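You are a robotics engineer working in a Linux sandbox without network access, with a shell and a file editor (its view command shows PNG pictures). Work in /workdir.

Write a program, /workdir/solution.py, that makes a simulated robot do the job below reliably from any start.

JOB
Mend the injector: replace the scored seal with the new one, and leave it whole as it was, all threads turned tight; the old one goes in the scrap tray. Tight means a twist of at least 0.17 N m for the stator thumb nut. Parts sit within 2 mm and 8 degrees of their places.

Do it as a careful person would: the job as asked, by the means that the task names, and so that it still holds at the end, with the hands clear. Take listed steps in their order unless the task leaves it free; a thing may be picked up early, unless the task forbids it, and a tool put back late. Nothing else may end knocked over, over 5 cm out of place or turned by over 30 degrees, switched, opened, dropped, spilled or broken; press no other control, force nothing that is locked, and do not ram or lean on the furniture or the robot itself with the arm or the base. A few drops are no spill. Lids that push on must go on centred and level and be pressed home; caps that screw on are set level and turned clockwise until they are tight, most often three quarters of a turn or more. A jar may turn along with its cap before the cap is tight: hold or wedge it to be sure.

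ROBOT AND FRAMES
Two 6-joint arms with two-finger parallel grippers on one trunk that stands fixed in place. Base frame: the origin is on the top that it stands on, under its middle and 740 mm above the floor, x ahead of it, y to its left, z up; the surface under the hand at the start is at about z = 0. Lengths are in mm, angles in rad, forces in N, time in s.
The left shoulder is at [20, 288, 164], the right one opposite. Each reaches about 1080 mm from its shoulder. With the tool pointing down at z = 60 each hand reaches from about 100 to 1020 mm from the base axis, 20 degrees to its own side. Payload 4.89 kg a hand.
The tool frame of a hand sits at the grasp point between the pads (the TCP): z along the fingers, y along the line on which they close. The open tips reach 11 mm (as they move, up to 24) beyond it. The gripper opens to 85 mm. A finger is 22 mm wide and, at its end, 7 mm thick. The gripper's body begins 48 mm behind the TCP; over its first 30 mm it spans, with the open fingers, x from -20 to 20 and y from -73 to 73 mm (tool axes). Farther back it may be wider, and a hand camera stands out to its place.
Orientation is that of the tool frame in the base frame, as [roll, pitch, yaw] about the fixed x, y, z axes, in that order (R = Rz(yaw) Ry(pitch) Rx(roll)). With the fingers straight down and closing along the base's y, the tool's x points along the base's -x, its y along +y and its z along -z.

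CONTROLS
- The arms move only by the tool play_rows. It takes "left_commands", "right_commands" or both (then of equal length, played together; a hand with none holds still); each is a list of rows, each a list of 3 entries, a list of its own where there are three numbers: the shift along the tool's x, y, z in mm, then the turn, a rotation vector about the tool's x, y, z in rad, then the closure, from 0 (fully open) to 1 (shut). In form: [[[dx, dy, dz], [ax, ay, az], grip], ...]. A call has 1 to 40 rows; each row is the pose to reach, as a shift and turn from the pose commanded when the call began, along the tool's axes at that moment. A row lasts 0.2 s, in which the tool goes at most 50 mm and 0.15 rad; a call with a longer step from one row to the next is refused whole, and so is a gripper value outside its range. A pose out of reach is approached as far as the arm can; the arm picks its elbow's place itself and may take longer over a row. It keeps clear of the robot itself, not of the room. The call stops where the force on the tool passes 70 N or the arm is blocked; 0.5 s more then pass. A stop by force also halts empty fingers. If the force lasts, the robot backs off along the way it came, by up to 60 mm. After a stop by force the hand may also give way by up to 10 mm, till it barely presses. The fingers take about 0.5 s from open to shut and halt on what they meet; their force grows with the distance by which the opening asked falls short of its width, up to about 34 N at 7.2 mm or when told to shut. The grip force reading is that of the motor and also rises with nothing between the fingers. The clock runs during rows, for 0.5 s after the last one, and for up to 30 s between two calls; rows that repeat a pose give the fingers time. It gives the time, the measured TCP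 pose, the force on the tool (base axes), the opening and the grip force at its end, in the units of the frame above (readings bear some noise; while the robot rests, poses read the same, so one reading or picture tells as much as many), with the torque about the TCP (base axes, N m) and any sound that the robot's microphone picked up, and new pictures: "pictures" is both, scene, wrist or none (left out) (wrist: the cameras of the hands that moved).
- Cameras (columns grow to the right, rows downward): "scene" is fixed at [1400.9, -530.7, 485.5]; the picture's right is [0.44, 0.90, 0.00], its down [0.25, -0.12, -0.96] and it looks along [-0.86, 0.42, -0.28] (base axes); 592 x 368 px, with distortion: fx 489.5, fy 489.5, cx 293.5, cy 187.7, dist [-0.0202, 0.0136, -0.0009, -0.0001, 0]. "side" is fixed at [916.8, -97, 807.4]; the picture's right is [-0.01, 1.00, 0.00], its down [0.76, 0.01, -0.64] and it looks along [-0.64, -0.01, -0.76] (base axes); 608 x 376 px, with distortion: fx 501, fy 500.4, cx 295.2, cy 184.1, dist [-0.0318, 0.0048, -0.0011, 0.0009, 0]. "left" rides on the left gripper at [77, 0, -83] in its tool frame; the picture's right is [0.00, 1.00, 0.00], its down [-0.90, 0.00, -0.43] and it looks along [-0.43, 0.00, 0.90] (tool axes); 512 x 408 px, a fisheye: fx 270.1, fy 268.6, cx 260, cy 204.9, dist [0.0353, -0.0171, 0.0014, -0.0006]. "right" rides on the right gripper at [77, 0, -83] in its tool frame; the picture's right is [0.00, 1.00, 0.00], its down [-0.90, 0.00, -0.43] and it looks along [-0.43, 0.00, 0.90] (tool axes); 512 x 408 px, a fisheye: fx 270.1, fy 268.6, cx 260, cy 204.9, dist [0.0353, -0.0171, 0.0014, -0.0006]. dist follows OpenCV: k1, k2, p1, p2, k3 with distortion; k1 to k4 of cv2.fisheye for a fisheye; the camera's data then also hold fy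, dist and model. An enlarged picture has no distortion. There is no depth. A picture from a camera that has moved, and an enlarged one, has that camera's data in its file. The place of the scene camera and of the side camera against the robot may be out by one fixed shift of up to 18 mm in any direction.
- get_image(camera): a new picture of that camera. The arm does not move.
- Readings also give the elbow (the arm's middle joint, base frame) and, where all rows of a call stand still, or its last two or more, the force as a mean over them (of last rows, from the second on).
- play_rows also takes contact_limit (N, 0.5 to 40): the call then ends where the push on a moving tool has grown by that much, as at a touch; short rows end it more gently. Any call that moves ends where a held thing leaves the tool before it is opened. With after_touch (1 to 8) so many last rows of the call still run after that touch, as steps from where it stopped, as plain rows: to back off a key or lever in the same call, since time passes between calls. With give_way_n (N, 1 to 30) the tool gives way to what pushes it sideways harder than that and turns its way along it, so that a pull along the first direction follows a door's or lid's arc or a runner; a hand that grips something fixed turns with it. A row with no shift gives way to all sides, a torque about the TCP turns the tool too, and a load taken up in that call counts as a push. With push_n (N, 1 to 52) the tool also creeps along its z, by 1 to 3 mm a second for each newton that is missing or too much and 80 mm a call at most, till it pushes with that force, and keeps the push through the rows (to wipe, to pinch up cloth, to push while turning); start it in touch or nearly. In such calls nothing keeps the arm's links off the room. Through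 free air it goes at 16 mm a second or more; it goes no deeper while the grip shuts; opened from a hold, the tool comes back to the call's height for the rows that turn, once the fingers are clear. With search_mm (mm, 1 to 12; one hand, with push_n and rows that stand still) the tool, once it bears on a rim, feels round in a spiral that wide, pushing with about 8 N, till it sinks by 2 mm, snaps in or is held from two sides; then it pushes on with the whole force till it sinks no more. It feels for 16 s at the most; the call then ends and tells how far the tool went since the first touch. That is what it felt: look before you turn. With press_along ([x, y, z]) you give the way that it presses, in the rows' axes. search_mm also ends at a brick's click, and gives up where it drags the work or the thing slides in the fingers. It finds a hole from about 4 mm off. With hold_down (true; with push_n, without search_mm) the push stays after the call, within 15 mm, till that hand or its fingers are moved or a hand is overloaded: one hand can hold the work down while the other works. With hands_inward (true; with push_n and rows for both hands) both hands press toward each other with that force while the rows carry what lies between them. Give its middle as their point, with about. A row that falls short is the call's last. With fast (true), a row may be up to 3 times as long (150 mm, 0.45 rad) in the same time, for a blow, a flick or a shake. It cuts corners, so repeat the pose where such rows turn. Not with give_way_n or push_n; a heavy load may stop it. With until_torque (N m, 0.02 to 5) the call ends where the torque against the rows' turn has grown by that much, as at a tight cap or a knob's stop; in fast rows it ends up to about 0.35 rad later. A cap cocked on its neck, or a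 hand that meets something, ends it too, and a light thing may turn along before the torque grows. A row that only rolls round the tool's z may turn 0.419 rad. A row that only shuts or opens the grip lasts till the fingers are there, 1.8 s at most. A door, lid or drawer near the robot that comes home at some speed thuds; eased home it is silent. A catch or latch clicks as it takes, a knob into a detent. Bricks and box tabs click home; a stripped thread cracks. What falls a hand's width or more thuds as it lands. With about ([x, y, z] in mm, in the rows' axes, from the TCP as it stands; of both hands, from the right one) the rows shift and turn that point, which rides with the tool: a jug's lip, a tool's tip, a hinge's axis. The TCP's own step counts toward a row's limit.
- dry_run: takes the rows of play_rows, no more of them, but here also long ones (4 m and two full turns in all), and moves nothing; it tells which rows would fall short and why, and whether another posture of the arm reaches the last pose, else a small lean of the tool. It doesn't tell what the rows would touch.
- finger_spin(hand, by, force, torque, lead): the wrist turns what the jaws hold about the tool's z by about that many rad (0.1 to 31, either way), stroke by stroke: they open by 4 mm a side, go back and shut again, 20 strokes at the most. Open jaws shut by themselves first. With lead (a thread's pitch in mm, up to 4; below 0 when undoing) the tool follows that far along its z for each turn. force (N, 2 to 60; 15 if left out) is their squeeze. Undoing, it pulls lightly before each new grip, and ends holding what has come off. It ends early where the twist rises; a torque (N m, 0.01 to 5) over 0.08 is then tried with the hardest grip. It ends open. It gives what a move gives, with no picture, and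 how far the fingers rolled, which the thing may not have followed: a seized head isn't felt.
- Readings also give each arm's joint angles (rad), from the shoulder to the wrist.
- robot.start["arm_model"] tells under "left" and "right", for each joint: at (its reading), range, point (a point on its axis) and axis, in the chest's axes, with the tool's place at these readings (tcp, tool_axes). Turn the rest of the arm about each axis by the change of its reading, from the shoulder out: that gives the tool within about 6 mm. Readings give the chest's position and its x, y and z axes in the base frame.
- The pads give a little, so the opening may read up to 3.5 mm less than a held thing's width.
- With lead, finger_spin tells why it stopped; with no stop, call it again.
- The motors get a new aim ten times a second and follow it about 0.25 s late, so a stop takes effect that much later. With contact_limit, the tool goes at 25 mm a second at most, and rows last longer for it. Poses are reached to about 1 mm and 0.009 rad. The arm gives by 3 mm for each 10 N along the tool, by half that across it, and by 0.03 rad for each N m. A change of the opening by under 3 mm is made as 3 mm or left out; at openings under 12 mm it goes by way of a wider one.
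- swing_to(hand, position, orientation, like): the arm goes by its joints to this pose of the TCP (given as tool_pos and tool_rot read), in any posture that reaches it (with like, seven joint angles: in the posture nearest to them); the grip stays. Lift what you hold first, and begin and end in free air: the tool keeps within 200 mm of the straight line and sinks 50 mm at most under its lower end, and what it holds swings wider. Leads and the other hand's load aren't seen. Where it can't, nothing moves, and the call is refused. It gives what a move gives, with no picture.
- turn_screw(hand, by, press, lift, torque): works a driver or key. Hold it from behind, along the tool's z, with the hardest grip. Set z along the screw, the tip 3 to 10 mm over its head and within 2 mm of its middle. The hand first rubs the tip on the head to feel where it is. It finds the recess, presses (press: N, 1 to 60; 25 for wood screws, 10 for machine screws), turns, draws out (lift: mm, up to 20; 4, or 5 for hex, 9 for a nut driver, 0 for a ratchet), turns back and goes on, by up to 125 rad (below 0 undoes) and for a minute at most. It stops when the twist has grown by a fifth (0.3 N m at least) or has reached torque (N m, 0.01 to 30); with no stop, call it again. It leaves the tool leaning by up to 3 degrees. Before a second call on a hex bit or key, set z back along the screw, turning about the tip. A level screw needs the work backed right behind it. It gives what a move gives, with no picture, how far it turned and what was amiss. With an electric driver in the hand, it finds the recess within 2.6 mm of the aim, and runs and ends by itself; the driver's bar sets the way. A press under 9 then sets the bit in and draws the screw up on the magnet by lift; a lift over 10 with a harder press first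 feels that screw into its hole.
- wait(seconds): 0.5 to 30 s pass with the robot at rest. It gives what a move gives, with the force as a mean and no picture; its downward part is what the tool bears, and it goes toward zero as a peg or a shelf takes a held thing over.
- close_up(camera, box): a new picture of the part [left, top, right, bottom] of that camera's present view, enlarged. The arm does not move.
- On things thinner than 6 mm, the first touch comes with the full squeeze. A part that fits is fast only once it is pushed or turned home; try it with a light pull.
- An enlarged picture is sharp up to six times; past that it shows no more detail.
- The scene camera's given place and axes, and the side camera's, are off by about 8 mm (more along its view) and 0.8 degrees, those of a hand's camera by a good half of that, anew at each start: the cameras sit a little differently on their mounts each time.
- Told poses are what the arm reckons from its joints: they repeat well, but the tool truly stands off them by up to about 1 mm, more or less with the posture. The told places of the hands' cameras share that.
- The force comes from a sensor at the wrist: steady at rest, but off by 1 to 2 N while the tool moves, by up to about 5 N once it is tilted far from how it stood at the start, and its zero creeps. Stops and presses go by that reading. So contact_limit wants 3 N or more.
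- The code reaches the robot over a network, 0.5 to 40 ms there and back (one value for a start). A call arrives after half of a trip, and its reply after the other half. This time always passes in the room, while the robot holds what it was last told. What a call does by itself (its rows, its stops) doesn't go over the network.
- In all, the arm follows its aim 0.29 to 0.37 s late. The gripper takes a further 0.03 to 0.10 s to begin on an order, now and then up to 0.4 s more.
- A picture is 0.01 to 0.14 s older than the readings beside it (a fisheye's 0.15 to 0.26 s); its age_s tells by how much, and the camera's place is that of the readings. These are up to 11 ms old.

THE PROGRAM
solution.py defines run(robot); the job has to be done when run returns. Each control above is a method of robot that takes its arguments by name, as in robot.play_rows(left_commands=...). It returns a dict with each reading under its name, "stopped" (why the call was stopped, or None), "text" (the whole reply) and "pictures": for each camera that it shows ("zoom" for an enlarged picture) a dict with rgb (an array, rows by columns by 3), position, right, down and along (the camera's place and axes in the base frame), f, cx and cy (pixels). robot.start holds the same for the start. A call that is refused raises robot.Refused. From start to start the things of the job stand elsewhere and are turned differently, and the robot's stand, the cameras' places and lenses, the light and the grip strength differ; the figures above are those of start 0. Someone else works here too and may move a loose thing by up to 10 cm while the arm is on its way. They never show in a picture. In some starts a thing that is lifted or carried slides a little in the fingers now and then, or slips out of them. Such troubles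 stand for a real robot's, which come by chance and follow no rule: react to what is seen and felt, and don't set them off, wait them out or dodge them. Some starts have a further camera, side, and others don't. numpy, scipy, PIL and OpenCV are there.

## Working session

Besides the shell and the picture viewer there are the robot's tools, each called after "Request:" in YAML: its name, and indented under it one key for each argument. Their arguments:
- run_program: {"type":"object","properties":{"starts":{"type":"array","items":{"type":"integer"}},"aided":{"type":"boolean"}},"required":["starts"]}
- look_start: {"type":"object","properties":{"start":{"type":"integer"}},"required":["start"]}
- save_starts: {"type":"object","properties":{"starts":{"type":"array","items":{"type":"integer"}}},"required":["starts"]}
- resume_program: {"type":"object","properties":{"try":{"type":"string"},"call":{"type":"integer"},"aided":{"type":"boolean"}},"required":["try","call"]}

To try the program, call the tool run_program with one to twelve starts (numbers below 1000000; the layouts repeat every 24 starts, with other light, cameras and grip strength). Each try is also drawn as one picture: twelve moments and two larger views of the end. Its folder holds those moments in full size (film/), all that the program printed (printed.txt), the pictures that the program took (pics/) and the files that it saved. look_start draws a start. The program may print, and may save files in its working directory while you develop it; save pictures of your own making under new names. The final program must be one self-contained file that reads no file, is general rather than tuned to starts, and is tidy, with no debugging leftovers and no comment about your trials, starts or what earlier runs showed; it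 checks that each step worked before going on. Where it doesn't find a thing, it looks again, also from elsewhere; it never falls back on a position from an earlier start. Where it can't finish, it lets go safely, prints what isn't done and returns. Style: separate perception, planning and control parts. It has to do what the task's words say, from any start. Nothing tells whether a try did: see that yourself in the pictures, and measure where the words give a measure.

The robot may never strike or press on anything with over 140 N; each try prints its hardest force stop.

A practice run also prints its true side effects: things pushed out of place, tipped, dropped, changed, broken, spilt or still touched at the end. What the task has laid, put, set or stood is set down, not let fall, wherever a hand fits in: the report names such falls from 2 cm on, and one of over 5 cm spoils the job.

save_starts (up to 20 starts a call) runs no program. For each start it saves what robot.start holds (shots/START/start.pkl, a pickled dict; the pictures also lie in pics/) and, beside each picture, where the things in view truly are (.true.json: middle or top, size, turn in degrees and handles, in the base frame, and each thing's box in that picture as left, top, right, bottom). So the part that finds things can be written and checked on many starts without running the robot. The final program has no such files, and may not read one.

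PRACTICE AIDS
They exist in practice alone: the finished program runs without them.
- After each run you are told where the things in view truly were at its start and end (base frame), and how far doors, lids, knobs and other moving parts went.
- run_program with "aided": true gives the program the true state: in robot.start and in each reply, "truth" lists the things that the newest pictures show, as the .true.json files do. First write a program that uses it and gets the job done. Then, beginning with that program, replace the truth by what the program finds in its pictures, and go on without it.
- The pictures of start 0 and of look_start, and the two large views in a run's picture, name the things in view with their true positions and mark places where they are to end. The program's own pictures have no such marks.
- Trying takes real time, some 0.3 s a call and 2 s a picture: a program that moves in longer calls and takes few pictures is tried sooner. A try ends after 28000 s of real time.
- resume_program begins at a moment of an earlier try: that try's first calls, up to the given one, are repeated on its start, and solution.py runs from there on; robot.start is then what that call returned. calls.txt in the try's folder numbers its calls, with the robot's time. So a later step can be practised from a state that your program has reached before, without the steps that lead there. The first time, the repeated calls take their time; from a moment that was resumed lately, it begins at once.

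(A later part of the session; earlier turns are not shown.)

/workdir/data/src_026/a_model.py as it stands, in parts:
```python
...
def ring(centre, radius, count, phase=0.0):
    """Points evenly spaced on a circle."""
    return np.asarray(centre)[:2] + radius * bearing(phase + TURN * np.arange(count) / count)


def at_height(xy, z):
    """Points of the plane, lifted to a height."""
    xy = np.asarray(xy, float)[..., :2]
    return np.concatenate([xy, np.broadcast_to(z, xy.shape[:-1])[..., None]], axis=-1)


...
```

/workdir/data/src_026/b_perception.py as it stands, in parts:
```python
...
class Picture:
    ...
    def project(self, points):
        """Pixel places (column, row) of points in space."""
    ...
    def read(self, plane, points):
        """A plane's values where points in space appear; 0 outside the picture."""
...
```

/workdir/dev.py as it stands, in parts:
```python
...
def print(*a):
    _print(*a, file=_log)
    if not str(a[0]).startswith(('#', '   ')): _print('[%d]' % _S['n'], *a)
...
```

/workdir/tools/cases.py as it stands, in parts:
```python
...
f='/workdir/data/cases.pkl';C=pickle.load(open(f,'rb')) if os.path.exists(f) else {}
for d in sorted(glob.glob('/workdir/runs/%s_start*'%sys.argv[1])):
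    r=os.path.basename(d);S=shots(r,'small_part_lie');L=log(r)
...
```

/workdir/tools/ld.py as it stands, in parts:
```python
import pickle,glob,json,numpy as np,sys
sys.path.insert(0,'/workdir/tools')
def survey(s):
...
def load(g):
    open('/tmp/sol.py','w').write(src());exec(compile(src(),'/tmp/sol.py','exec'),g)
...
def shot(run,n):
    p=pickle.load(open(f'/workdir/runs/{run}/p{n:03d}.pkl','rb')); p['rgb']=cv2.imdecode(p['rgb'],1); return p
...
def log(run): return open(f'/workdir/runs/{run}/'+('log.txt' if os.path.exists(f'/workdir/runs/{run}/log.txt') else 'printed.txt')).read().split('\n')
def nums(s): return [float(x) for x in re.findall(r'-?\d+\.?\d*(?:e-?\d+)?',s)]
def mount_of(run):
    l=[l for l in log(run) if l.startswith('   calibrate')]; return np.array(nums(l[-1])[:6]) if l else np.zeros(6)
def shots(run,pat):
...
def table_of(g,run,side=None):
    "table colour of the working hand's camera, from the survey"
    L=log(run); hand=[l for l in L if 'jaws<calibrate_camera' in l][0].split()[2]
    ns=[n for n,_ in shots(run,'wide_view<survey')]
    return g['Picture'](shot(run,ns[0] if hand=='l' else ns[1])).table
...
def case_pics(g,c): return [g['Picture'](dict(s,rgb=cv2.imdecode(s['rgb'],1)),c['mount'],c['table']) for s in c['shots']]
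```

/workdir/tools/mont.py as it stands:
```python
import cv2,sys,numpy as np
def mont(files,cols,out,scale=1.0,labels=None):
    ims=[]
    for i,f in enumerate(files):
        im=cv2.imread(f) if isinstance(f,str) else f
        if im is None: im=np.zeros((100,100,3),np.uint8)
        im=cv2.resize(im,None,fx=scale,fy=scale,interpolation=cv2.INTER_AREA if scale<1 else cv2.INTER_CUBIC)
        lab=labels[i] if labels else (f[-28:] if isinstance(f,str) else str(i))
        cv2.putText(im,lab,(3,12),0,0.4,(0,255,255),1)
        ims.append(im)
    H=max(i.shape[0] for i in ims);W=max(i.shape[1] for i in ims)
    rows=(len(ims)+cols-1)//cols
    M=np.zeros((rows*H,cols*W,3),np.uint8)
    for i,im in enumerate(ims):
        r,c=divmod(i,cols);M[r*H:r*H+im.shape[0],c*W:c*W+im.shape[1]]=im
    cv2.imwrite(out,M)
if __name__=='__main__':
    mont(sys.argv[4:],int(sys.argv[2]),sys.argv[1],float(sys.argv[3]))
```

View /tmp/a.png

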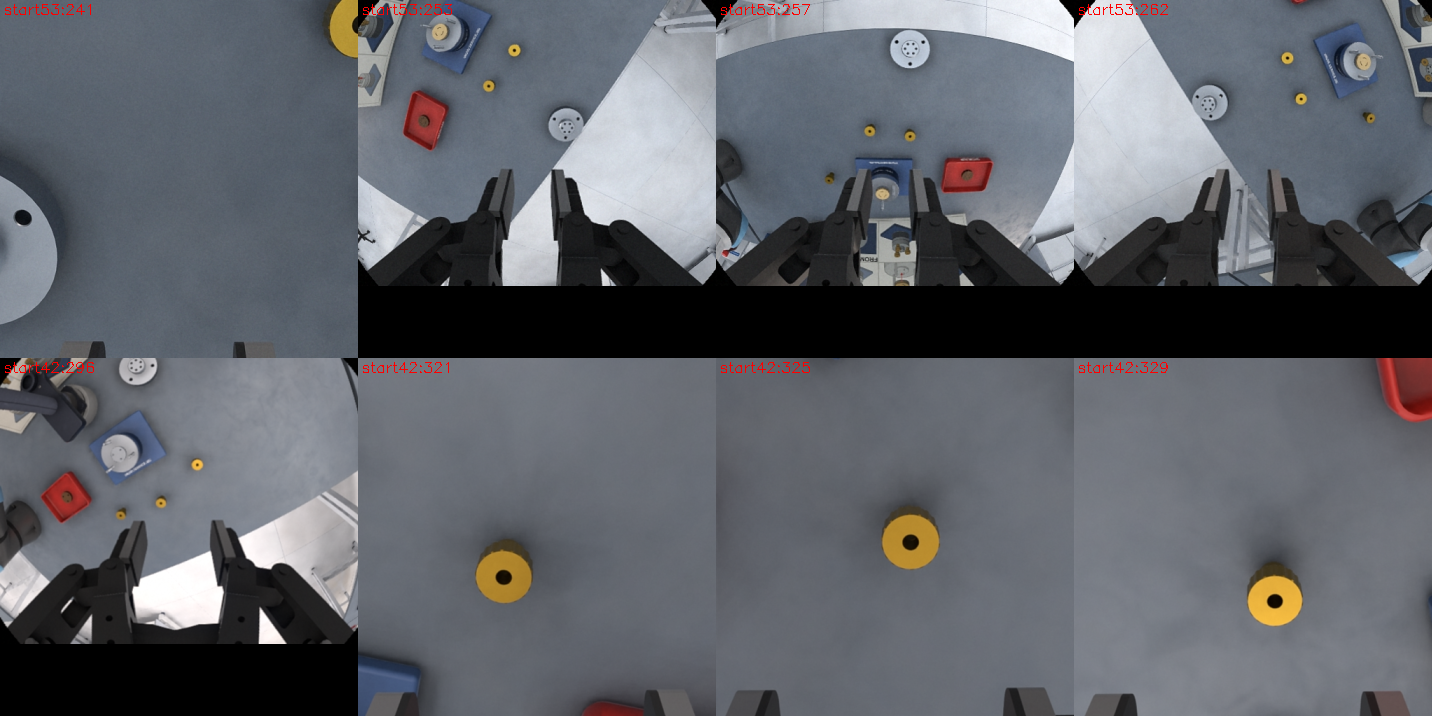

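```bash
cd /workdir && tools/lg 026_start39 178 400 160 | grep -E "fit_shape|Trying|jaws<|feel<(mate|lower)|GROOVE" | sed 's/<retrieve<recover//; s/measure GROOVE_MARKS guess//' | cut -c1-135 | head -90; echo; tools/lg 026_start40 50 170 160 | grep -E "fit_shape|Trying"; for r in 50 49; do grep -oE "^#[0-9]+ [0-9]+ . [a-z_<]+" runs/026_start$r/log.txt | awk '{print $4}' | cut -d'<' -f1 | sort | uniq -c | tr '\n' ' '; echo; done
```

```text
#181 421 r jaws<close_on<pick<fit_new_seal [173.1, 305.5, 25.5] -67 F [1.3, -0.9, 0.2] Tz 0.03 w 22.0 0.0
Trying again: the new seal isn't between the fingers.
   fit_shape blob [ 95.83 312.74   4.  ] -> [ 95.58 312.99   6.25] [ 0.23 -0.03 -0.97] 0.9704087169074151
    [ 94.56 313.13  -0.64] 10.6 -> [ 95.3  313.25  -0.59   8.85] [ 1. 17.] fit 0.99
    [ 94.56 313.13  -0.64] 10.6 -> [ 95.57 313.13  -0.59   9.43] [-1. -7.] fit 1.00
    [ 94.56 313.13  -0.64] 10.6 -> [ 95.58 312.59  -0.6    8.38] [10.  8.] fit 0.99
#235 469 r jaws<close_on<seize [96.2, 306.6, 27.8] -88 F [2.3, 0.0, 0.3] Tz 0.15 w 32.0 39.4
#241 486 r feel<lower<set_aside [66.4, 198.6, 27.8] -20 F [1.0, -0.7, -1.3] Tz -0.04 w 32.0 40.0 stopped in row 18 (right hand): the fo
#242 487 r jaws<release<lower<set_aside [66.4, 198.6, 27.8] -20 F [0.7, -0.7, -1.5] Tz -0.03 w 41.6 0.1
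   fit_shape blob [ 60.22 200.35   7.  ] -> [ 61.72 200.85   6.62] [-0.26 -0.1  -0.96] 0.9691350470638272
    [ 62.9  201.28   0.6 ] 10.9 -> [ 61.18 200.54   0.6    8.57] [-30. -11.] fit 0.99
    [ 62.9  201.28   0.6 ] 10.9 -> [ 61.26 201.02   0.6    9.19] [ 8. 34.] fit 1.00
    [ 62.9  201.28   0.6 ] 10.9 -> [ 61.43 201.04   0.6    9.85] [24. -0.] fit 0.97
    [ 61.39 200.85   0.6 ] 9.0 -> [ 61.78 200.89   0.6    9.  ] [0. 0.] fit 1.00
#264 514 r jaws<close_on<pick<fit_new_seal [59.9, 202.8, 24.4] 124 F [1.2, -1.1, 0.3] Tz 0.02 w 32.0 41.6
    [136.69  64.69   1.49] 126.6 -> [138.48  64.81   1.47 125.47] [ 1. 11.] fit 0.92
    [136.69  64.69   1.49] 126.6 -> [137.64  64.8    1.47 126.6 ] [0. 0.] fit 0.75
#276 531 r feel<mate<fit_new_seal [133.6, 64.3, 96.2] 176 F [0.6, -1.4, -0.2] Tz 0.02 w 32.0 41.0 stopped in row 26 (right hand): the f
#277 532 r feel<mate<fit_new_seal [134.4, 65.0, 101.4] 176 F [0.6, -0.2, -0.1] Tz 0.0 w 32.0 41.3
    [137.84  64.96   1.49] 86.0 -> [138.68  64.62   1.49  84.73] [ 1. 10.] fit 0.92
    [137.84  64.96   1.49] 86.0 -> [137.76  64.6    1.49  86.  ] [0. 0.] fit 0.68
#280 535 r feel<mate<fit_new_seal [135.5, 65.5, 97.6] 176 F [0.7, -0.7, 0.9] Tz 0.02 w 32.0 41.7 stopped in row 4 (right hand): the for
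#281 536 r feel<mate<fit_new_seal [135.0, 65.9, 102.9] 176 F [0.4, -0.8, -0.6] Tz -0.01 w 32.0 41.5
    [138.36  65.5    1.49] 87.5 -> [139.42  65.28   1.49  86.23] [-0.  4.] fit 0.92
    [138.36  65.5    1.49] 87.5 -> [138.44  65.26   1.49  87.5 ] [0. 0.] fit 0.92
#284 540 r feel<mate<fit_new_seal [133.3, 67.0, 97.7] 176 F [0.5, -1.3, 0.2] Tz 0.01 w 32.0 41.7 stopped in row 5 (right hand): the for
#285 541 r feel<mate<fit_new_seal [133.1, 66.7, 102.6] 176 F [0.4, -1.3, -0.7] Tz 0.01 w 32.0 41.6
    [136.54  66.06   1.49] 87.2 -> [137.29  66.56   1.49  86.22] [-0. -1.] fit 0.92
    [136.54  66.06   1.49] 87.2 -> [136.52  66.55   1.49  87.2 ] [0. 0.] fit 0.92
#288 544 r feel<mate<fit_new_seal [133.3, 64.1, 95.9] 176 F [0.1, -0.8, 1.1] Tz 0.03 w 32.0 41.7 stopped in row 6 (right hand): the for
#289 545 r feel<mate<fit_new_seal [133.3, 64.3, 101.2] 176 F [0.5, -0.6, -0.5] Tz -0.01 w 32.0 41.8
    [136.72  64.15   1.49] 85.8 -> [137.76  63.92   1.49  84.57] [-1. -6.] fit 0.92
    [136.72  64.15   1.49] 85.8 -> [136.81  63.9    1.49  85.8 ] [0. 0.] fit 0.92
#293 549 r feel<mate<fit_new_seal [132.3, 66.0, 97.6] 176 F [0.6, -1.2, 0.8] Tz 0.02 w 32.0 41.2 stopped in row 4 (right hand): the for
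#294 550 r feel<mate<fit_new_seal [132.2, 65.9, 102.9] 176 F [0.4, -1.1, -0.9] Tz 0.0 w 32.0 41.3
    [135.71  65.5    1.49] 87.5 -> [136.48  65.56   1.49  86.52] [ 0. -2.] fit 0.92
    [135.71  65.5    1.49] 87.5 -> [135.71  65.54   1.49  87.5 ] [0. 0.] fit 0.92
#297 554 r feel<mate<fit_new_seal [134.1, 64.6, 97.1] 176 F [0.7, -1.1, 0.4] Tz 0.02 w 32.0 41.3 stopped in row 5 (right hand): the for
#298 555 r feel<mate<fit_new_seal [134.5, 64.7, 102.2] 176 F [0.2, -0.5, -0.4] Tz 0.0 w 32.0 41.2
    [138.01  64.34   1.49] 86.8 -> [138.69  64.39   1.49  85.67] [1. 2.] fit 0.92
    [138.01  64.34   1.49] 86.8 -> [137.8   64.37   1.49  86.8 ] [0. 0.] fit 0.92
#301 558 r feel<mate<fit_new_seal [134.3, 67.1, 97.7] 176 F [1.0, -0.7, 1.0] Tz 0.02 w 32.0 41.4 stopped in row 5 (right hand): the for
#302 559 r feel<mate<fit_new_seal [134.4, 66.8, 103.0] 176 F [0.7, -1.1, -0.2] Tz 0.0 w 32.0 40.8
    [137.7   66.47   1.49] 87.6 -> [138.42  66.69   1.49  86.3 ] [ 1. -1.] fit 0.92
    [137.7   66.47   1.49] 87.6 -> [137.4   66.67   1.49  87.6 ] [0. 0.] fit 0.92
#306 563 r feel<mate<fit_new_seal [137.1, 65.0, 97.7] 176 F [1.2, -1.5, 0.9] Tz 0.02 w 32.0 40.7 stopped in row 5 (right hand): the for
#307 564 r feel<mate<fit_new_seal [136.9, 64.7, 102.7] 176 F [0.5, -0.3, -0.2] Tz -0.01 w 32.0 41.0
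    [139.9   64.57   1.49] 87.3 -> [141.19  64.7    1.49  86.37] [ 1. -3.] fit 0.92
    [139.9   64.57   1.49] 87.3 -> [140.47  64.68   1.49  87.3 ] [0. 0.] fit 0.92
#310 568 r feel<mate<fit_new_seal [136.0, 66.4, 97.7] 176 F [0.8, -0.9, 0.6] Tz 0.02 w 32.0 40.6 stopped in row 5 (right hand): the for
#311 569 r feel<mate<fit_new_seal [135.9, 66.4, 102.9] 176 F [0.4, -0.7, -0.8] Tz 0.0 w 32.0 41.4
    [139.43  66.39   1.49] 87.5 -> [140.21  66.18   1.49  86.24] [ 3. -3.] fit 0.92
    [139.43  66.39   1.49] 87.5 -> [139.23  66.16   1.49  87.49] [0. 0.] fit 0.92
#315 573 r feel<mate<fit_new_seal [134.7, 68.5, 97.4] 176 F [0.8, -0.7, 0.5] Tz 0.02 w 32.0 41.7 stopped in row 5 (right hand): the for
#316 574 r feel<mate<fit_new_seal [134.7, 68.3, 102.7] 176 F [0.5, -1.0, -0.2] Tz 0.0 w 32.0 41.1
    [138.03  68.06   1.49] 87.3 -> [138.9   68.03   1.49  86.18] [ 2. -1.] fit 0.92
    [138.03  68.06   1.49] 87.3 -> [138.01  68.     1.49  87.29] [0. 0.] fit 0.92
#321 580 r feel<mate<fit_new_seal [133.2, 67.4, 97.5] 176 F [0.2, -1.1, 1.1] Tz 0.02 w 32.0 41.1 stopped in row 5 (right hand): the for
#322 581 r feel<mate<fit_new_seal [133.0, 67.3, 102.6] 176 F [0.5, -1.3, -0.5] Tz -0.01 w 32.0 41.0
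    [136.31  67.     1.49] 87.2 -> [137.34  67.07   1.49  86.31] [ 4. -4.] fit 0.92
    [136.31  67.     1.49] 87.2 -> [136.65  67.06   1.49  87.19] [0. 0.] fit 0.92
#327 587 r feel<mate<fit_new_seal [132.0, 67.5, 97.5] 176 F [0.4, -1.4, 0.7] Tz 0.01 w 32.0 41.3 stopped in row 5 (right hand): the for
#328 588 r feel<mate<fit_new_seal [131.7, 67.2, 102.8] 176 F [0.1, -0.6, -0.3] Tz 0.0 w 32.0 41.1
    [135.35  66.96   1.49] 87.4 -> [135.84  67.08   1.49  86.24] [ 1. -3.] fit 0.92
    [135.35  66.96   1.49] 87.4 -> [134.94  67.06   1.49  87.39] [0. 0.] fit 0.93
#331 591 r feel<mate<fit_new_seal [131.5, 66.0, 97.3] 176 F [1.0, -0.3, 1.2] Tz 0.01 w 32.0 41.2 stopped in row 5 (right hand): the for
#332 592 r feel<mate<fit_new_seal [131.4, 66.0, 102.6] 176 F [0.8, -1.1, -0.7] Tz 0.0 w 32.0 42.4
    [134.68  65.85   1.49] 87.2 -> [135.68  65.95   1.49  86.2 ] [ 3. -5.] fit 0.92
    [134.68  65.85   1.49] 87.2 -> [134.9   65.93   1.49  87.2 ] [0. 0.] fit 0.92
#336 597 r feel<mate<fit_new_seal [132.7, 63.8, 95.6] 177 F [1.7, -1.2, 0.9] Tz 0.02 w 32.0 41.3 stopped in row 6 (right hand): the for
#337 598 r feel<mate<fit_new_seal [131.5, 63.7, 100.9] 176 F [0.9, -0.5, 0.0] Tz -0.01 w 32.0 41.8
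    [134.96  63.63   1.49] 85.5 -> [136.02  63.4    1.49  84.46] [ 2. -5.] fit 0.92
    [134.96  63.63   1.49] 85.5 -> [135.22  63.38   1.49  85.49] [0. 0.] fit 0.92
#342 604 r feel<mate<fit_new_seal [133.2, 63.2, 95.5] 176 F [0.7, -1.3, 0.6] Tz 0.01 w 32.0 41.1 stopped in row 6 (right hand): the for
#343 605 r feel<mate<fit_new_seal [133.2, 63.2, 101.1] 176 F [0.2, -0.4, -0.4] Tz -0.01 w 32.0 41.5
    [136.96  62.88   1.49] 85.7 -> [137.52  62.92   1.49  84.38] [ 3. -7.] fit 0.92
    [136.96  62.88   1.49] 85.7 -> [136.51  62.89   1.49  85.7 ] [0. 0.] fit 0.92
#346 608 r feel<mate<fit_new_seal [134.9, 62.5, 97.4] 176 F [0.5, -0.7, 0.5] Tz 0.0 w 32.0 41.3 stopped in row 4 (right hand): the forc
#347 609 r feel<mate<fit_new_seal [134.9, 62.2, 102.6] 176 F [0.0, -1.4, -0.8] Tz -0.01 w 32.0 41.7
    [138.17  61.89   1.49] 87.2 -> [139.12  61.79   1.49  86.13] [ 2. -5.] fit 0.92
    [138.17  61.89   1.49] 87.2 -> [138.29  61.77   1.49  87.19] [0. 0.] fit 0.92
#351 613 r feel<mate<fit_new_seal [135.8, 64.4, 97.4] 176 F [0.8, -0.2, 1.1] Tz 0.0 w 32.0 41.7 stopped in row 5 (right hand): the forc
#352 614 r feel<mate<fit_new_seal [135.8, 64.2, 102.8] 176 F [0.5, -1.1, -0.7] Tz 0.0 w 32.0 41.3
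Trying again: the new seal doesn't go on.
    [ 39.99 200.37   1.49] 165.1 -> [ 41.16 200.49   1.49 164.05] [ 5. -6.] fit 0.92
    [ 39.99 200.37   1.49] 165.1 -> [ 40.36 200.46   1.49 165.09] [0. 0.] fit 0.92
#359 629 r feel<lower<set_aside<let_go<recover [36.2, 200.4, 25.9] 176 F [0.8, -0.9, 1.1] Tz 0.03 w 32.0 40.6 stopped in row 17 (right 
#360 630 r jaws<release<lower<set_aside<let_go<recover [36.2, 200.4, 25.8] 176 F [0.7, -0.7, 0.4] Tz 0.02 w 42.0 0.1
    [ 40.   200.06   1.49] 9.0 -> [ 41.54 201.35   1.49   9.  ] [0. 0.] fit 1.00
#371 643 r jaws<close_on<pick<fit_new_seal [38.6, 201.4, 24.6] 175 F [0.5, -0.7, 0.8] Tz 0.03 w 32.0 40.5

Trying again: the right hand didn't get there: injected: the held thing left the tool.
   fit_shape blob [305.3   24.55   4.  ] -> [310.55  38.86   6.18] [ 0.   -0.02 -1.  ] 0.8996098594438452
   fit_shape blob [260.02 -26.15   7.  ] -> [260.58 -25.9    5.81] [-0.01  0.   -1.  ] 0.9567213683619266
   fit_shape blob [265.97 -13.96  10.  ] -> [264.03 -14.9   11.88] [-0.67 -0.67  0.3 ] 0.9585215427706452
   fit_shape blob [260.3  -20.45  25.  ] -> [261.8  -19.76  23.57] [ 0.   -0.01  1.  ] 0.9600119680386929
     46 feel      32 jaws     129 move      15 strain      84 wind 
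     30 feel      32 jaws     116 move      14 strain      84 wind 
```

```bash
cd /workdir; cat > tools/sealstat.py <<'E'
import sys;sys.path.insert(0,'/workdir/tools')
from ld import *
for d in sorted(glob.glob('/workdir/runs/%s_start*'%sys.argv[1])):
    r=os.path.basename(d)
    try:L=log(r)
    except: continue
    def tcp(l): return np.array(nums(l[l.index('['):])[:4])
    g=None;out=[];first=None;dz=None
    for i,l in enumerate(L):
        if 'jaws<close_on<pick<fit_new' in l: g=tcp(l);out=[];first=None;dz=None
        if 'check_grip<mate<fit_new' in l and dz is None:
            a=nums(L[i+1]);dz=a[7]-a[3];fits=(a[-1],nums(L[i+2])[-1])
        if 'feel<mate<fit_new' in l and 'stopped' in l:
            out.append(round(tcp(l)[2]-g[2]-71,1)); first=tcp(l) if first is None else first
        if 'jaws<release<fit_new' in l:
            e=tcp(l);y=np.radians(e[3]);R=np.array([[np.cos(y),np.sin(y)],[-np.sin(y),np.cos(y)]])
            fp=[tcp(x)[2] for x in L[i:] if 'feel<press_seal' in x][:1]+[tcp(x)[2] for x in L[i:] if 'strain<press<press_seal' in x][-1:]
            h=[nums(L[j+1]) for j in range(i,len(L)) if 'close_view<look_at<is_home<fit_new' in L[j]][:1]
            print(r[:3],r[-2:],'free dz %.1f'%dz,fits,'touch',*out,'| pressed %.1f'%(e[2]-g[2]-71),'shift',R@(e-first)[:2],'tip',np.array(fp)-99.4,'home %.1f'%(h[0][7]-76) if h else '');break
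E
python3 tools/sealstat.py '02[016]'
```

```text
020 26 free dz 0.3 (0.92, 0.92) touch -1.6 | pressed -3.0 shift [-0.19  0.58] tip [2.8 0.5] home 0.0
020 37 free dz -0.5 (0.96, 0.97) touch -2.2 | pressed -3.1 shift [ 0.14 -0.03] tip [-0.1  0.3] home -0.9
020 39 free dz -0.7 (0.96, 0.97) touch -1.2 | pressed -1.2 shift [0. 0.] tip [1.8 0.3] home -0.5
020 41 free dz -0.7 (0.96, 0.93) touch -1.3 | pressed -4.2 shift [-0.76  0.17] tip [0.3 0.4] home 0.0
020 42 free dz 0.3 (0.92, 0.92) touch -1.7 | pressed -2.9 shift [ 0.42 -0.04] tip [2.4 0.2] home 0.2
020 43 free dz -0.0 (1.0, 0.99) touch -1.9 | pressed -2.5 shift [0.27 0.09] tip [1.8 0.1] home -0.1
021 32 free dz -0.0 (0.99, 0.99) touch -1.4 | pressed -2.3 shift [-0.35  0.36] tip [ 1.7 -0.1] home 0.0
021 37 free dz 0.4 (0.99, 0.93) touch -2.2 | pressed -3.2 shift [0.22 0.03] tip [0. 0.] home 0.0
021 41 free dz 0.5 (0.92, 0.92) touch -1.6 | pressed -4.0 shift [-0.38  0.51] tip [0.5 0.3] home -0.1Traceback (most recent call last):
  File "/workdir/tools/sealstat.py", line 12, in <module>
    a=nums(L[i+1]);dz=a[7]-a[3];fits=(a[-1],nums(L[i+2])[-1])
                                            ~~~~~~~~~~~~^^^^
IndexError: list index out of range
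```

```bash
cd /workdir && sed -i 's/nums(L\[i+2\])\[-1\])/(nums(L[i+2])+[0])[-2:][0])/' tools/sealstat.py && python3 tools/sealstat.py '02[16]' | tail -n +4; tools/lg 026_start50 170 225 150 | grep -E "feel<mate.*stopped|BODY" | cut -c1-110
```

```text
021 43 free dz -0.1 (0.92, 0.92) touch -1.4 | pressed -2.7 shift [0.58 0.04] tip [0.9 0.5] home 0.5
021 45 free dz -0.3 (0.97, 0.97) touch -1.9 | pressed -4.3 shift [0.82 0.6 ] tip [0.8 0.5] home -0.2
021 46 free dz 0.3 (0.92, 0.92) touch -1.6 | pressed -1.8 shift [ 0.07 -0.07] tip [2.1 0.1] home 0.1
021 47 free dz -1.0 (1.0, 0.97) touch -1.3 | pressed -2.9 shift [-0.58  0.02] tip [0.8 0.3] home -0.3
026 39 free dz 0.7 (0.92, 0.92) touch -1.6 | pressed -2.7 shift [-0.32  0.17] tip [1.5 0.3] home 0.2
026 40 free dz -0.2 (0.93, 0.96) touch -1.6 | pressed -4.5 shift [-0.3   0.19] tip [ 0.  -0.2] home -0.9
026 48 free dz 0.0 (0.92, 0.93) touch -1.5 | pressed -4.0 shift [0.22 0.01] tip [0.  0.1] home 0.6
026 49 free dz -0.4 (0.94, 0.96) touch -1.7 | pressed -2.3 shift [0.24 0.2 ] tip [1.8 0. ] home -0.1
026 50 free dz -0.2 (0.97, 0.99) touch -1.5 | pressed -3.2 shift [ 0.1 -0. ] tip [0.4 0.2] home 0.2
026 51 free dz -0.4 (0.97, 0.94) touch -1.4 | pressed -1.1 shift [ 0.31 -0.07] tip [1.7 0.1] home 0.0
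026 52 free dz 0.2 (0.93, 0.94) touch -1.7 | pressed -2.2 shift [ 0.29 -1.04] tip [2.3 0.2] home -0.1
026 53 free dz -0.1 (0.92, 0.92) touch -1.6 | pressed -3.8 shift [0.39 0.22] tip [0.1 0. ] home 0.3
026 54 free dz 0.3 (0.92, 0.92) touch -1.3 | pressed -1.7 shift [0. 0.] tip [2.1 0.1] home 0.1
026 55 free dz -0.2 (0.92, 0.92) touch -2.1 | pressed -3.2 shift [-0.06 -0.08] tip [0.4 0.4] home -0.0
026 56 free dz 0.1 (0.99, 0.94) touch -1.9 | pressed -2.9 shift [-0.5  -0.52] tip [0.7 0.1] home 0.1
#175 411 l feel<mate<fit_new_seal [170.1, -128.2, 94.6] -178 F [0.2, -0.2, 1.0] Tz 0.02 w 32.0 36.4 stopped in
   measure BODY_MARKS guess [ 168.6  -128.08    4.74] 0.0 -> [ 168.59 -127.95    4.74    0.  ] [0. 0.] fit 0.7
#219 474 l feel<mate<fit_stator [171.1, -128.1, 110.3] -179 F [0.3, 0.3, -4.6] Tz 0.02 w 34.0 38.5 stopped in 
```

```bash
cd /workdir; for d in runs/02[16]_start*; do echo -n "${d:5:3}/${d: -2} st $(grep -c 'feel<mate<fit_stator.*stopped' $d/log.txt) nut $(grep -c 'feel<mate<fit_nut.*stopped' $d/log.txt); "; done; echo; grep -E -A2 "check_grip<mate<fit_nut|feel<mate<fit_nut.*stopped|sight_injector<fit_nut$|is_home<fit_nut$" runs/026_start50/log.txt | grep -E "MARKS|feel<mate.*stopped" | cut -c1-112 | head -60
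cat > /tmp/t.py <<'E'
import sys;sys.path.insert(0,'/workdir/tools')
from ld import *;load(globals())
D=[]
for d in sorted(glob.glob('/workdir/runs/02[016]_start*')):
    r=os.path.basename(d);L=log(r)
    rel=[(int(l[1:].split()[0]),nums(l[l.index('['):])[:2]) for l in L if 'jaws<release<lower<set_aside<remove_stator' in l]
    if not rel: continue
    end=min([int(l[1:].split()[0]) for l in L if 'pick<fit_stator' in l and l[0]=='#']+[9999])
    ns=[(n,rel[0][1]) for n,_ in shots(r,'wide_view') if rel[0][0]<n<end][:8]
    if r=='026_start53': ns+=[(n,[630.8,66.5]) for n,_ in shots(r,'wide_view') if 250<n<400]
    for n,xy in ns:
        D.append(dict(run=r,n=n,xy=xy,mount=mount_of(r),table=table_of(globals(),r),shots=[pickle.load(open(f'{d}/p{n:03d}.pkl','rb'))]))
pickle.dump(D,open('/workdir/data/stator_wide.pkl','wb'));print(len(D))
seen=set()
for c in D:
    p=case_pics(globals(),c)[0];px=p.project([*c['xy'],22])
    if c['run'][-2:] in seen or not(30<px[0]<480 and 20<px[1]<240):continue
    seen.add(c['run'][-2:]);lg=np.log(p.shot['rgb'].astype(np.float32)+6);col=np.dstack([lg[...,0]-lg[...,2],lg[...,0]-lg[...,1],lg.mean(2)])
    print(c['run'][-2:],'table',p.table,'stator',np.median(p.read(col,at_height(ring(c['xy'],28,24),22)),0)-p.table,'round',np.median(p.read(col,at_height(ring(c['xy'],62,24),22)),0)-p.table)
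E
python3 /tmp/t.py
```

```text
021/32 st 1 nut 3; 021/37 st 1 nut 6; 021/39 st 0 nut 0; 021/40 st 0 nut 0; 021/41 st 1 nut 3; 021/42 st 0 nut 0; 021/43 st 1 nut 3; 021/45 st 1 nut 3; 021/46 st 1 nut 3; 021/47 st 1 nut 3; 026/39 st 1 nut 8; 026/40 st 1 nut 6; 026/42 st 0 nut 0; 026/48 st 1 nut 3; 026/49 st 1 nut 3; 026/50 st 1 nut 11; 026/51 st 1 nut 3; 026/52 st 1 nut 3; 026/53 st 1 nut 5; 026/54 st 1 nut 3; 026/55 st 1 nut 3; 026/56 st 1 nut 3; 
   measure PORT_MARKS guess [ 168.59 -127.95    4.74] 100.0 -> [ 168.42 -128.55    4.74  100.  ] [0. 0.] fit 1.0
   measure BORE_MARKS guess [ 198.14 -128.2     4.7 ] 148.1 -> [ 199.74 -127.96    4.7   146.6 ] [  1. -14.] fit
   measure BORE_MARKS guess [ 198.14 -128.2     4.7 ] 148.1 -> [ 198.6  -128.08    4.7   148.1 ] [0. 0.] fit 1.0
#243 499 l feel<mate<fit_nut [198.6, -127.7, 139.2] -178 F [0.2, 0.5, -0.5] Tz 0.0 w 23.6 34.0 stopped in row 14
   measure BORE_MARKS guess [ 198.3  -128.28    4.7 ] 133.5 -> [ 199.24 -127.7     4.7   132.14] [ -2. -10.] fit
   measure BORE_MARKS guess [ 198.3  -128.28    4.7 ] 133.5 -> [ 198.2  -127.81    4.7   133.5 ] [0. 0.] fit 1.0
#247 504 l feel<mate<fit_nut [199.1, -127.8, 139.9] -178 F [-0.2, 1.2, 0.5] Tz 0.01 w 23.6 34.2 stopped in row 6
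   measure BORE_MARKS guess [ 199.7  -127.81    4.7 ] 132.9 -> [ 200.87 -127.77    4.7   131.34] [  0. -15.] fit
#251 508 l feel<mate<fit_nut [195.8, -127.1, 141.2] -178 F [0.3, 0.5, 1.3] Tz 0.01 w 23.6 34.5 stopped in row 6 
   measure BORE_MARKS guess [ 197.46 -126.27    4.7 ] 132.7 -> [ 197.38 -126.74    4.7   132.81] [ -0. -16.] fit
   measure BORE_MARKS guess [ 197.46 -126.27    4.7 ] 132.7 -> [ 197.43 -126.74    4.7   132.74] [0. 0.] fit 1.0
#255 513 l feel<mate<fit_nut [196.0, -129.3, 141.1] -178 F [0.4, 0.4, 1.2] Tz -0.01 w 23.6 34.7 stopped in row 6
   measure BORE_MARKS guess [ 197.63 -128.84    4.7 ] 132.9 -> [ 197.72 -128.71    4.7   133.2 ] [  1. -17.] fit
   measure BORE_MARKS guess [ 197.63 -128.84    4.7 ] 132.9 -> [ 197.92 -128.68    4.7   132.94] [0. 0.] fit 1.0
#259 517 l feel<mate<fit_nut [195.3, -128.4, 141.1] -178 F [0.4, -0.4, 0.7] Tz 0.01 w 23.6 34.3 stopped in row 6
   measure BORE_MARKS guess [ 197.32 -127.88    4.7 ] 133.0 -> [ 196.8  -127.87    4.7   133.14] [  4. -13.] fit
   measure BORE_MARKS guess [ 197.32 -127.88    4.7 ] 133.0 -> [ 196.87 -127.86    4.7   133.04] [0. 0.] fit 1.0
#263 522 l feel<mate<fit_nut [197.3, -129.3, 140.8] -178 F [0.1, 0.4, 0.5] Tz 0.0 w 23.6 34.8 stopped in row 6 (
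   measure BORE_MARKS guess [ 198.77 -128.96    4.7 ] 133.2 -> [ 198.94 -128.63    4.7   133.52] [  1. -16.] fit
   measure BORE_MARKS guess [ 198.77 -128.96    4.7 ] 133.2 -> [ 199.16 -128.6     4.7   133.24] [0. 0.] fit 1.0
#267 527 l feel<mate<fit_nut [197.6, -127.5, 139.8] -178 F [0.1, 0.7, -0.9] Tz 0.0 w 23.6 34.7 stopped in row 7 
   measure BORE_MARKS guess [ 199.36 -126.8     4.7 ] 132.3 -> [ 199.16 -127.1     4.7   132.57] [ -2. -24.] fit
   measure BORE_MARKS guess [ 199.36 -126.8     4.7 ] 132.3 -> [ 199.34 -127.08    4.7   132.34] [0. 0.] fit 1.0
#271 531 l feel<mate<fit_nut [199.2, -128.0, 139.8] -178 F [-0.1, 0.1, 0.1] Tz 0.01 w 23.6 33.9 stopped in row 7
   measure BORE_MARKS guess [ 200.84 -127.58    4.7 ] 133.3 -> [ 200.66 -127.69    4.7   133.75] [ 5. -1.] fit 1
   measure BORE_MARKS guess [ 200.84 -127.58    4.7 ] 133.3 -> [ 200.97 -127.66    4.7   133.34] [0. 0.] fit 1.0
#277 539 l feel<mate<fit_nut [198.3, -127.0, 133.2] -178 F [0.6, 0.0, 0.9] Tz 0.0 w 23.1 33.1 stopped in row 10 
   measure BORE_MARKS guess [ 198.42 -127.84    4.74] 114.0 -> [ 198.76 -127.39    4.74  114.  ] [0. 0.] fit 1.0
   measure PORT_MARKS guess [ 168.42 -128.55    4.74] 100.0 -> [ 168.47 -128.58    4.74  100.  ] [0. 0.] fit 1.0
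   measure BORE_MARKS guess [ 151.72 -101.67    4.46] 148.3 -> [ 151.74 -102.27    4.46  148.23] [ 21. -29.] fit
   measure BORE_MARKS guess [ 151.72 -101.67    4.46] 148.3 -> [ 151.74 -102.26    4.46  148.3 ] [0. 0.] fit 1.0
#326 653 l feel<mate<fit_nut [152.8, -102.0, 132.8] 66 F [0.2, 0.5, 0.9] Tz 0.01 w 24.0 34.7 stopped in row 16 (
   measure BORE_MARKS guess [ 152.85 -102.98    4.74] 114.0 -> [ 153.17 -102.43    4.74  114.  ] [0. 0.] fit 1.0
   measure PORT_MARKS guess [ 168.47 -128.58    4.74] 100.0 -> [ 168.32 -128.53    4.74  100.  ] [0. 0.] fit 1.0
   measure BORE_MARKS guess [ 153.6  -154.86    4.87] 148.0 -> [ 154.03 -155.49    4.87  148.05] [29. -2.] fit 1
   measure BORE_MARKS guess [ 153.6  -154.86    4.87] 148.0 -> [ 154.03 -155.55    4.87  148.  ] [0. 0.] fit 0.9
#371 762 l feel<mate<fit_nut [153.7, -153.8, 132.7] 87 F [-0.6, 1.4, 0.8] Tz 0.0 w 24.0 34.3 stopped in row 17 (
   measure BORE_MARKS guess [ 153.96 -154.87    4.74] 114.0 -> [ 154.14 -154.33    4.74  114.  ] [0. 0.] fit 1.0
90
26 table [-0.13 -0.06  4.55] stator [0.11 0.06 0.45] round [0.05 0.03 0.17]
32 table [-0.22 -0.11  4.67] stator [0.08 0.04 0.27] round [0.01 0.01 0.02]
39 table [-0.22 -0.13  4.55] stator [0.1  0.05 0.57] round [0.   0.   0.01]
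42 table [-0.12 -0.04  4.83] stator [0.11 0.06 0.44] round [ 0.02  0.01 -0.1 ]
50 table [-0.11 -0.06  4.77] stator [0.1  0.05 0.7 ] round [0.04 0.02 0.24]
51 table [-0.17 -0.11  4.69] stator [0.1  0.06 0.53] round [0.04 0.01 0.08]
53 table [-0.22 -0.1   4.6 ] stator [0.1  0.05 0.48] round [0.03 0.02 0.14]
56 table [-0.3  -0.15  4.61] stator [0.08 0.04 0.23] round [ 0.01  0.01 -0.02]
```

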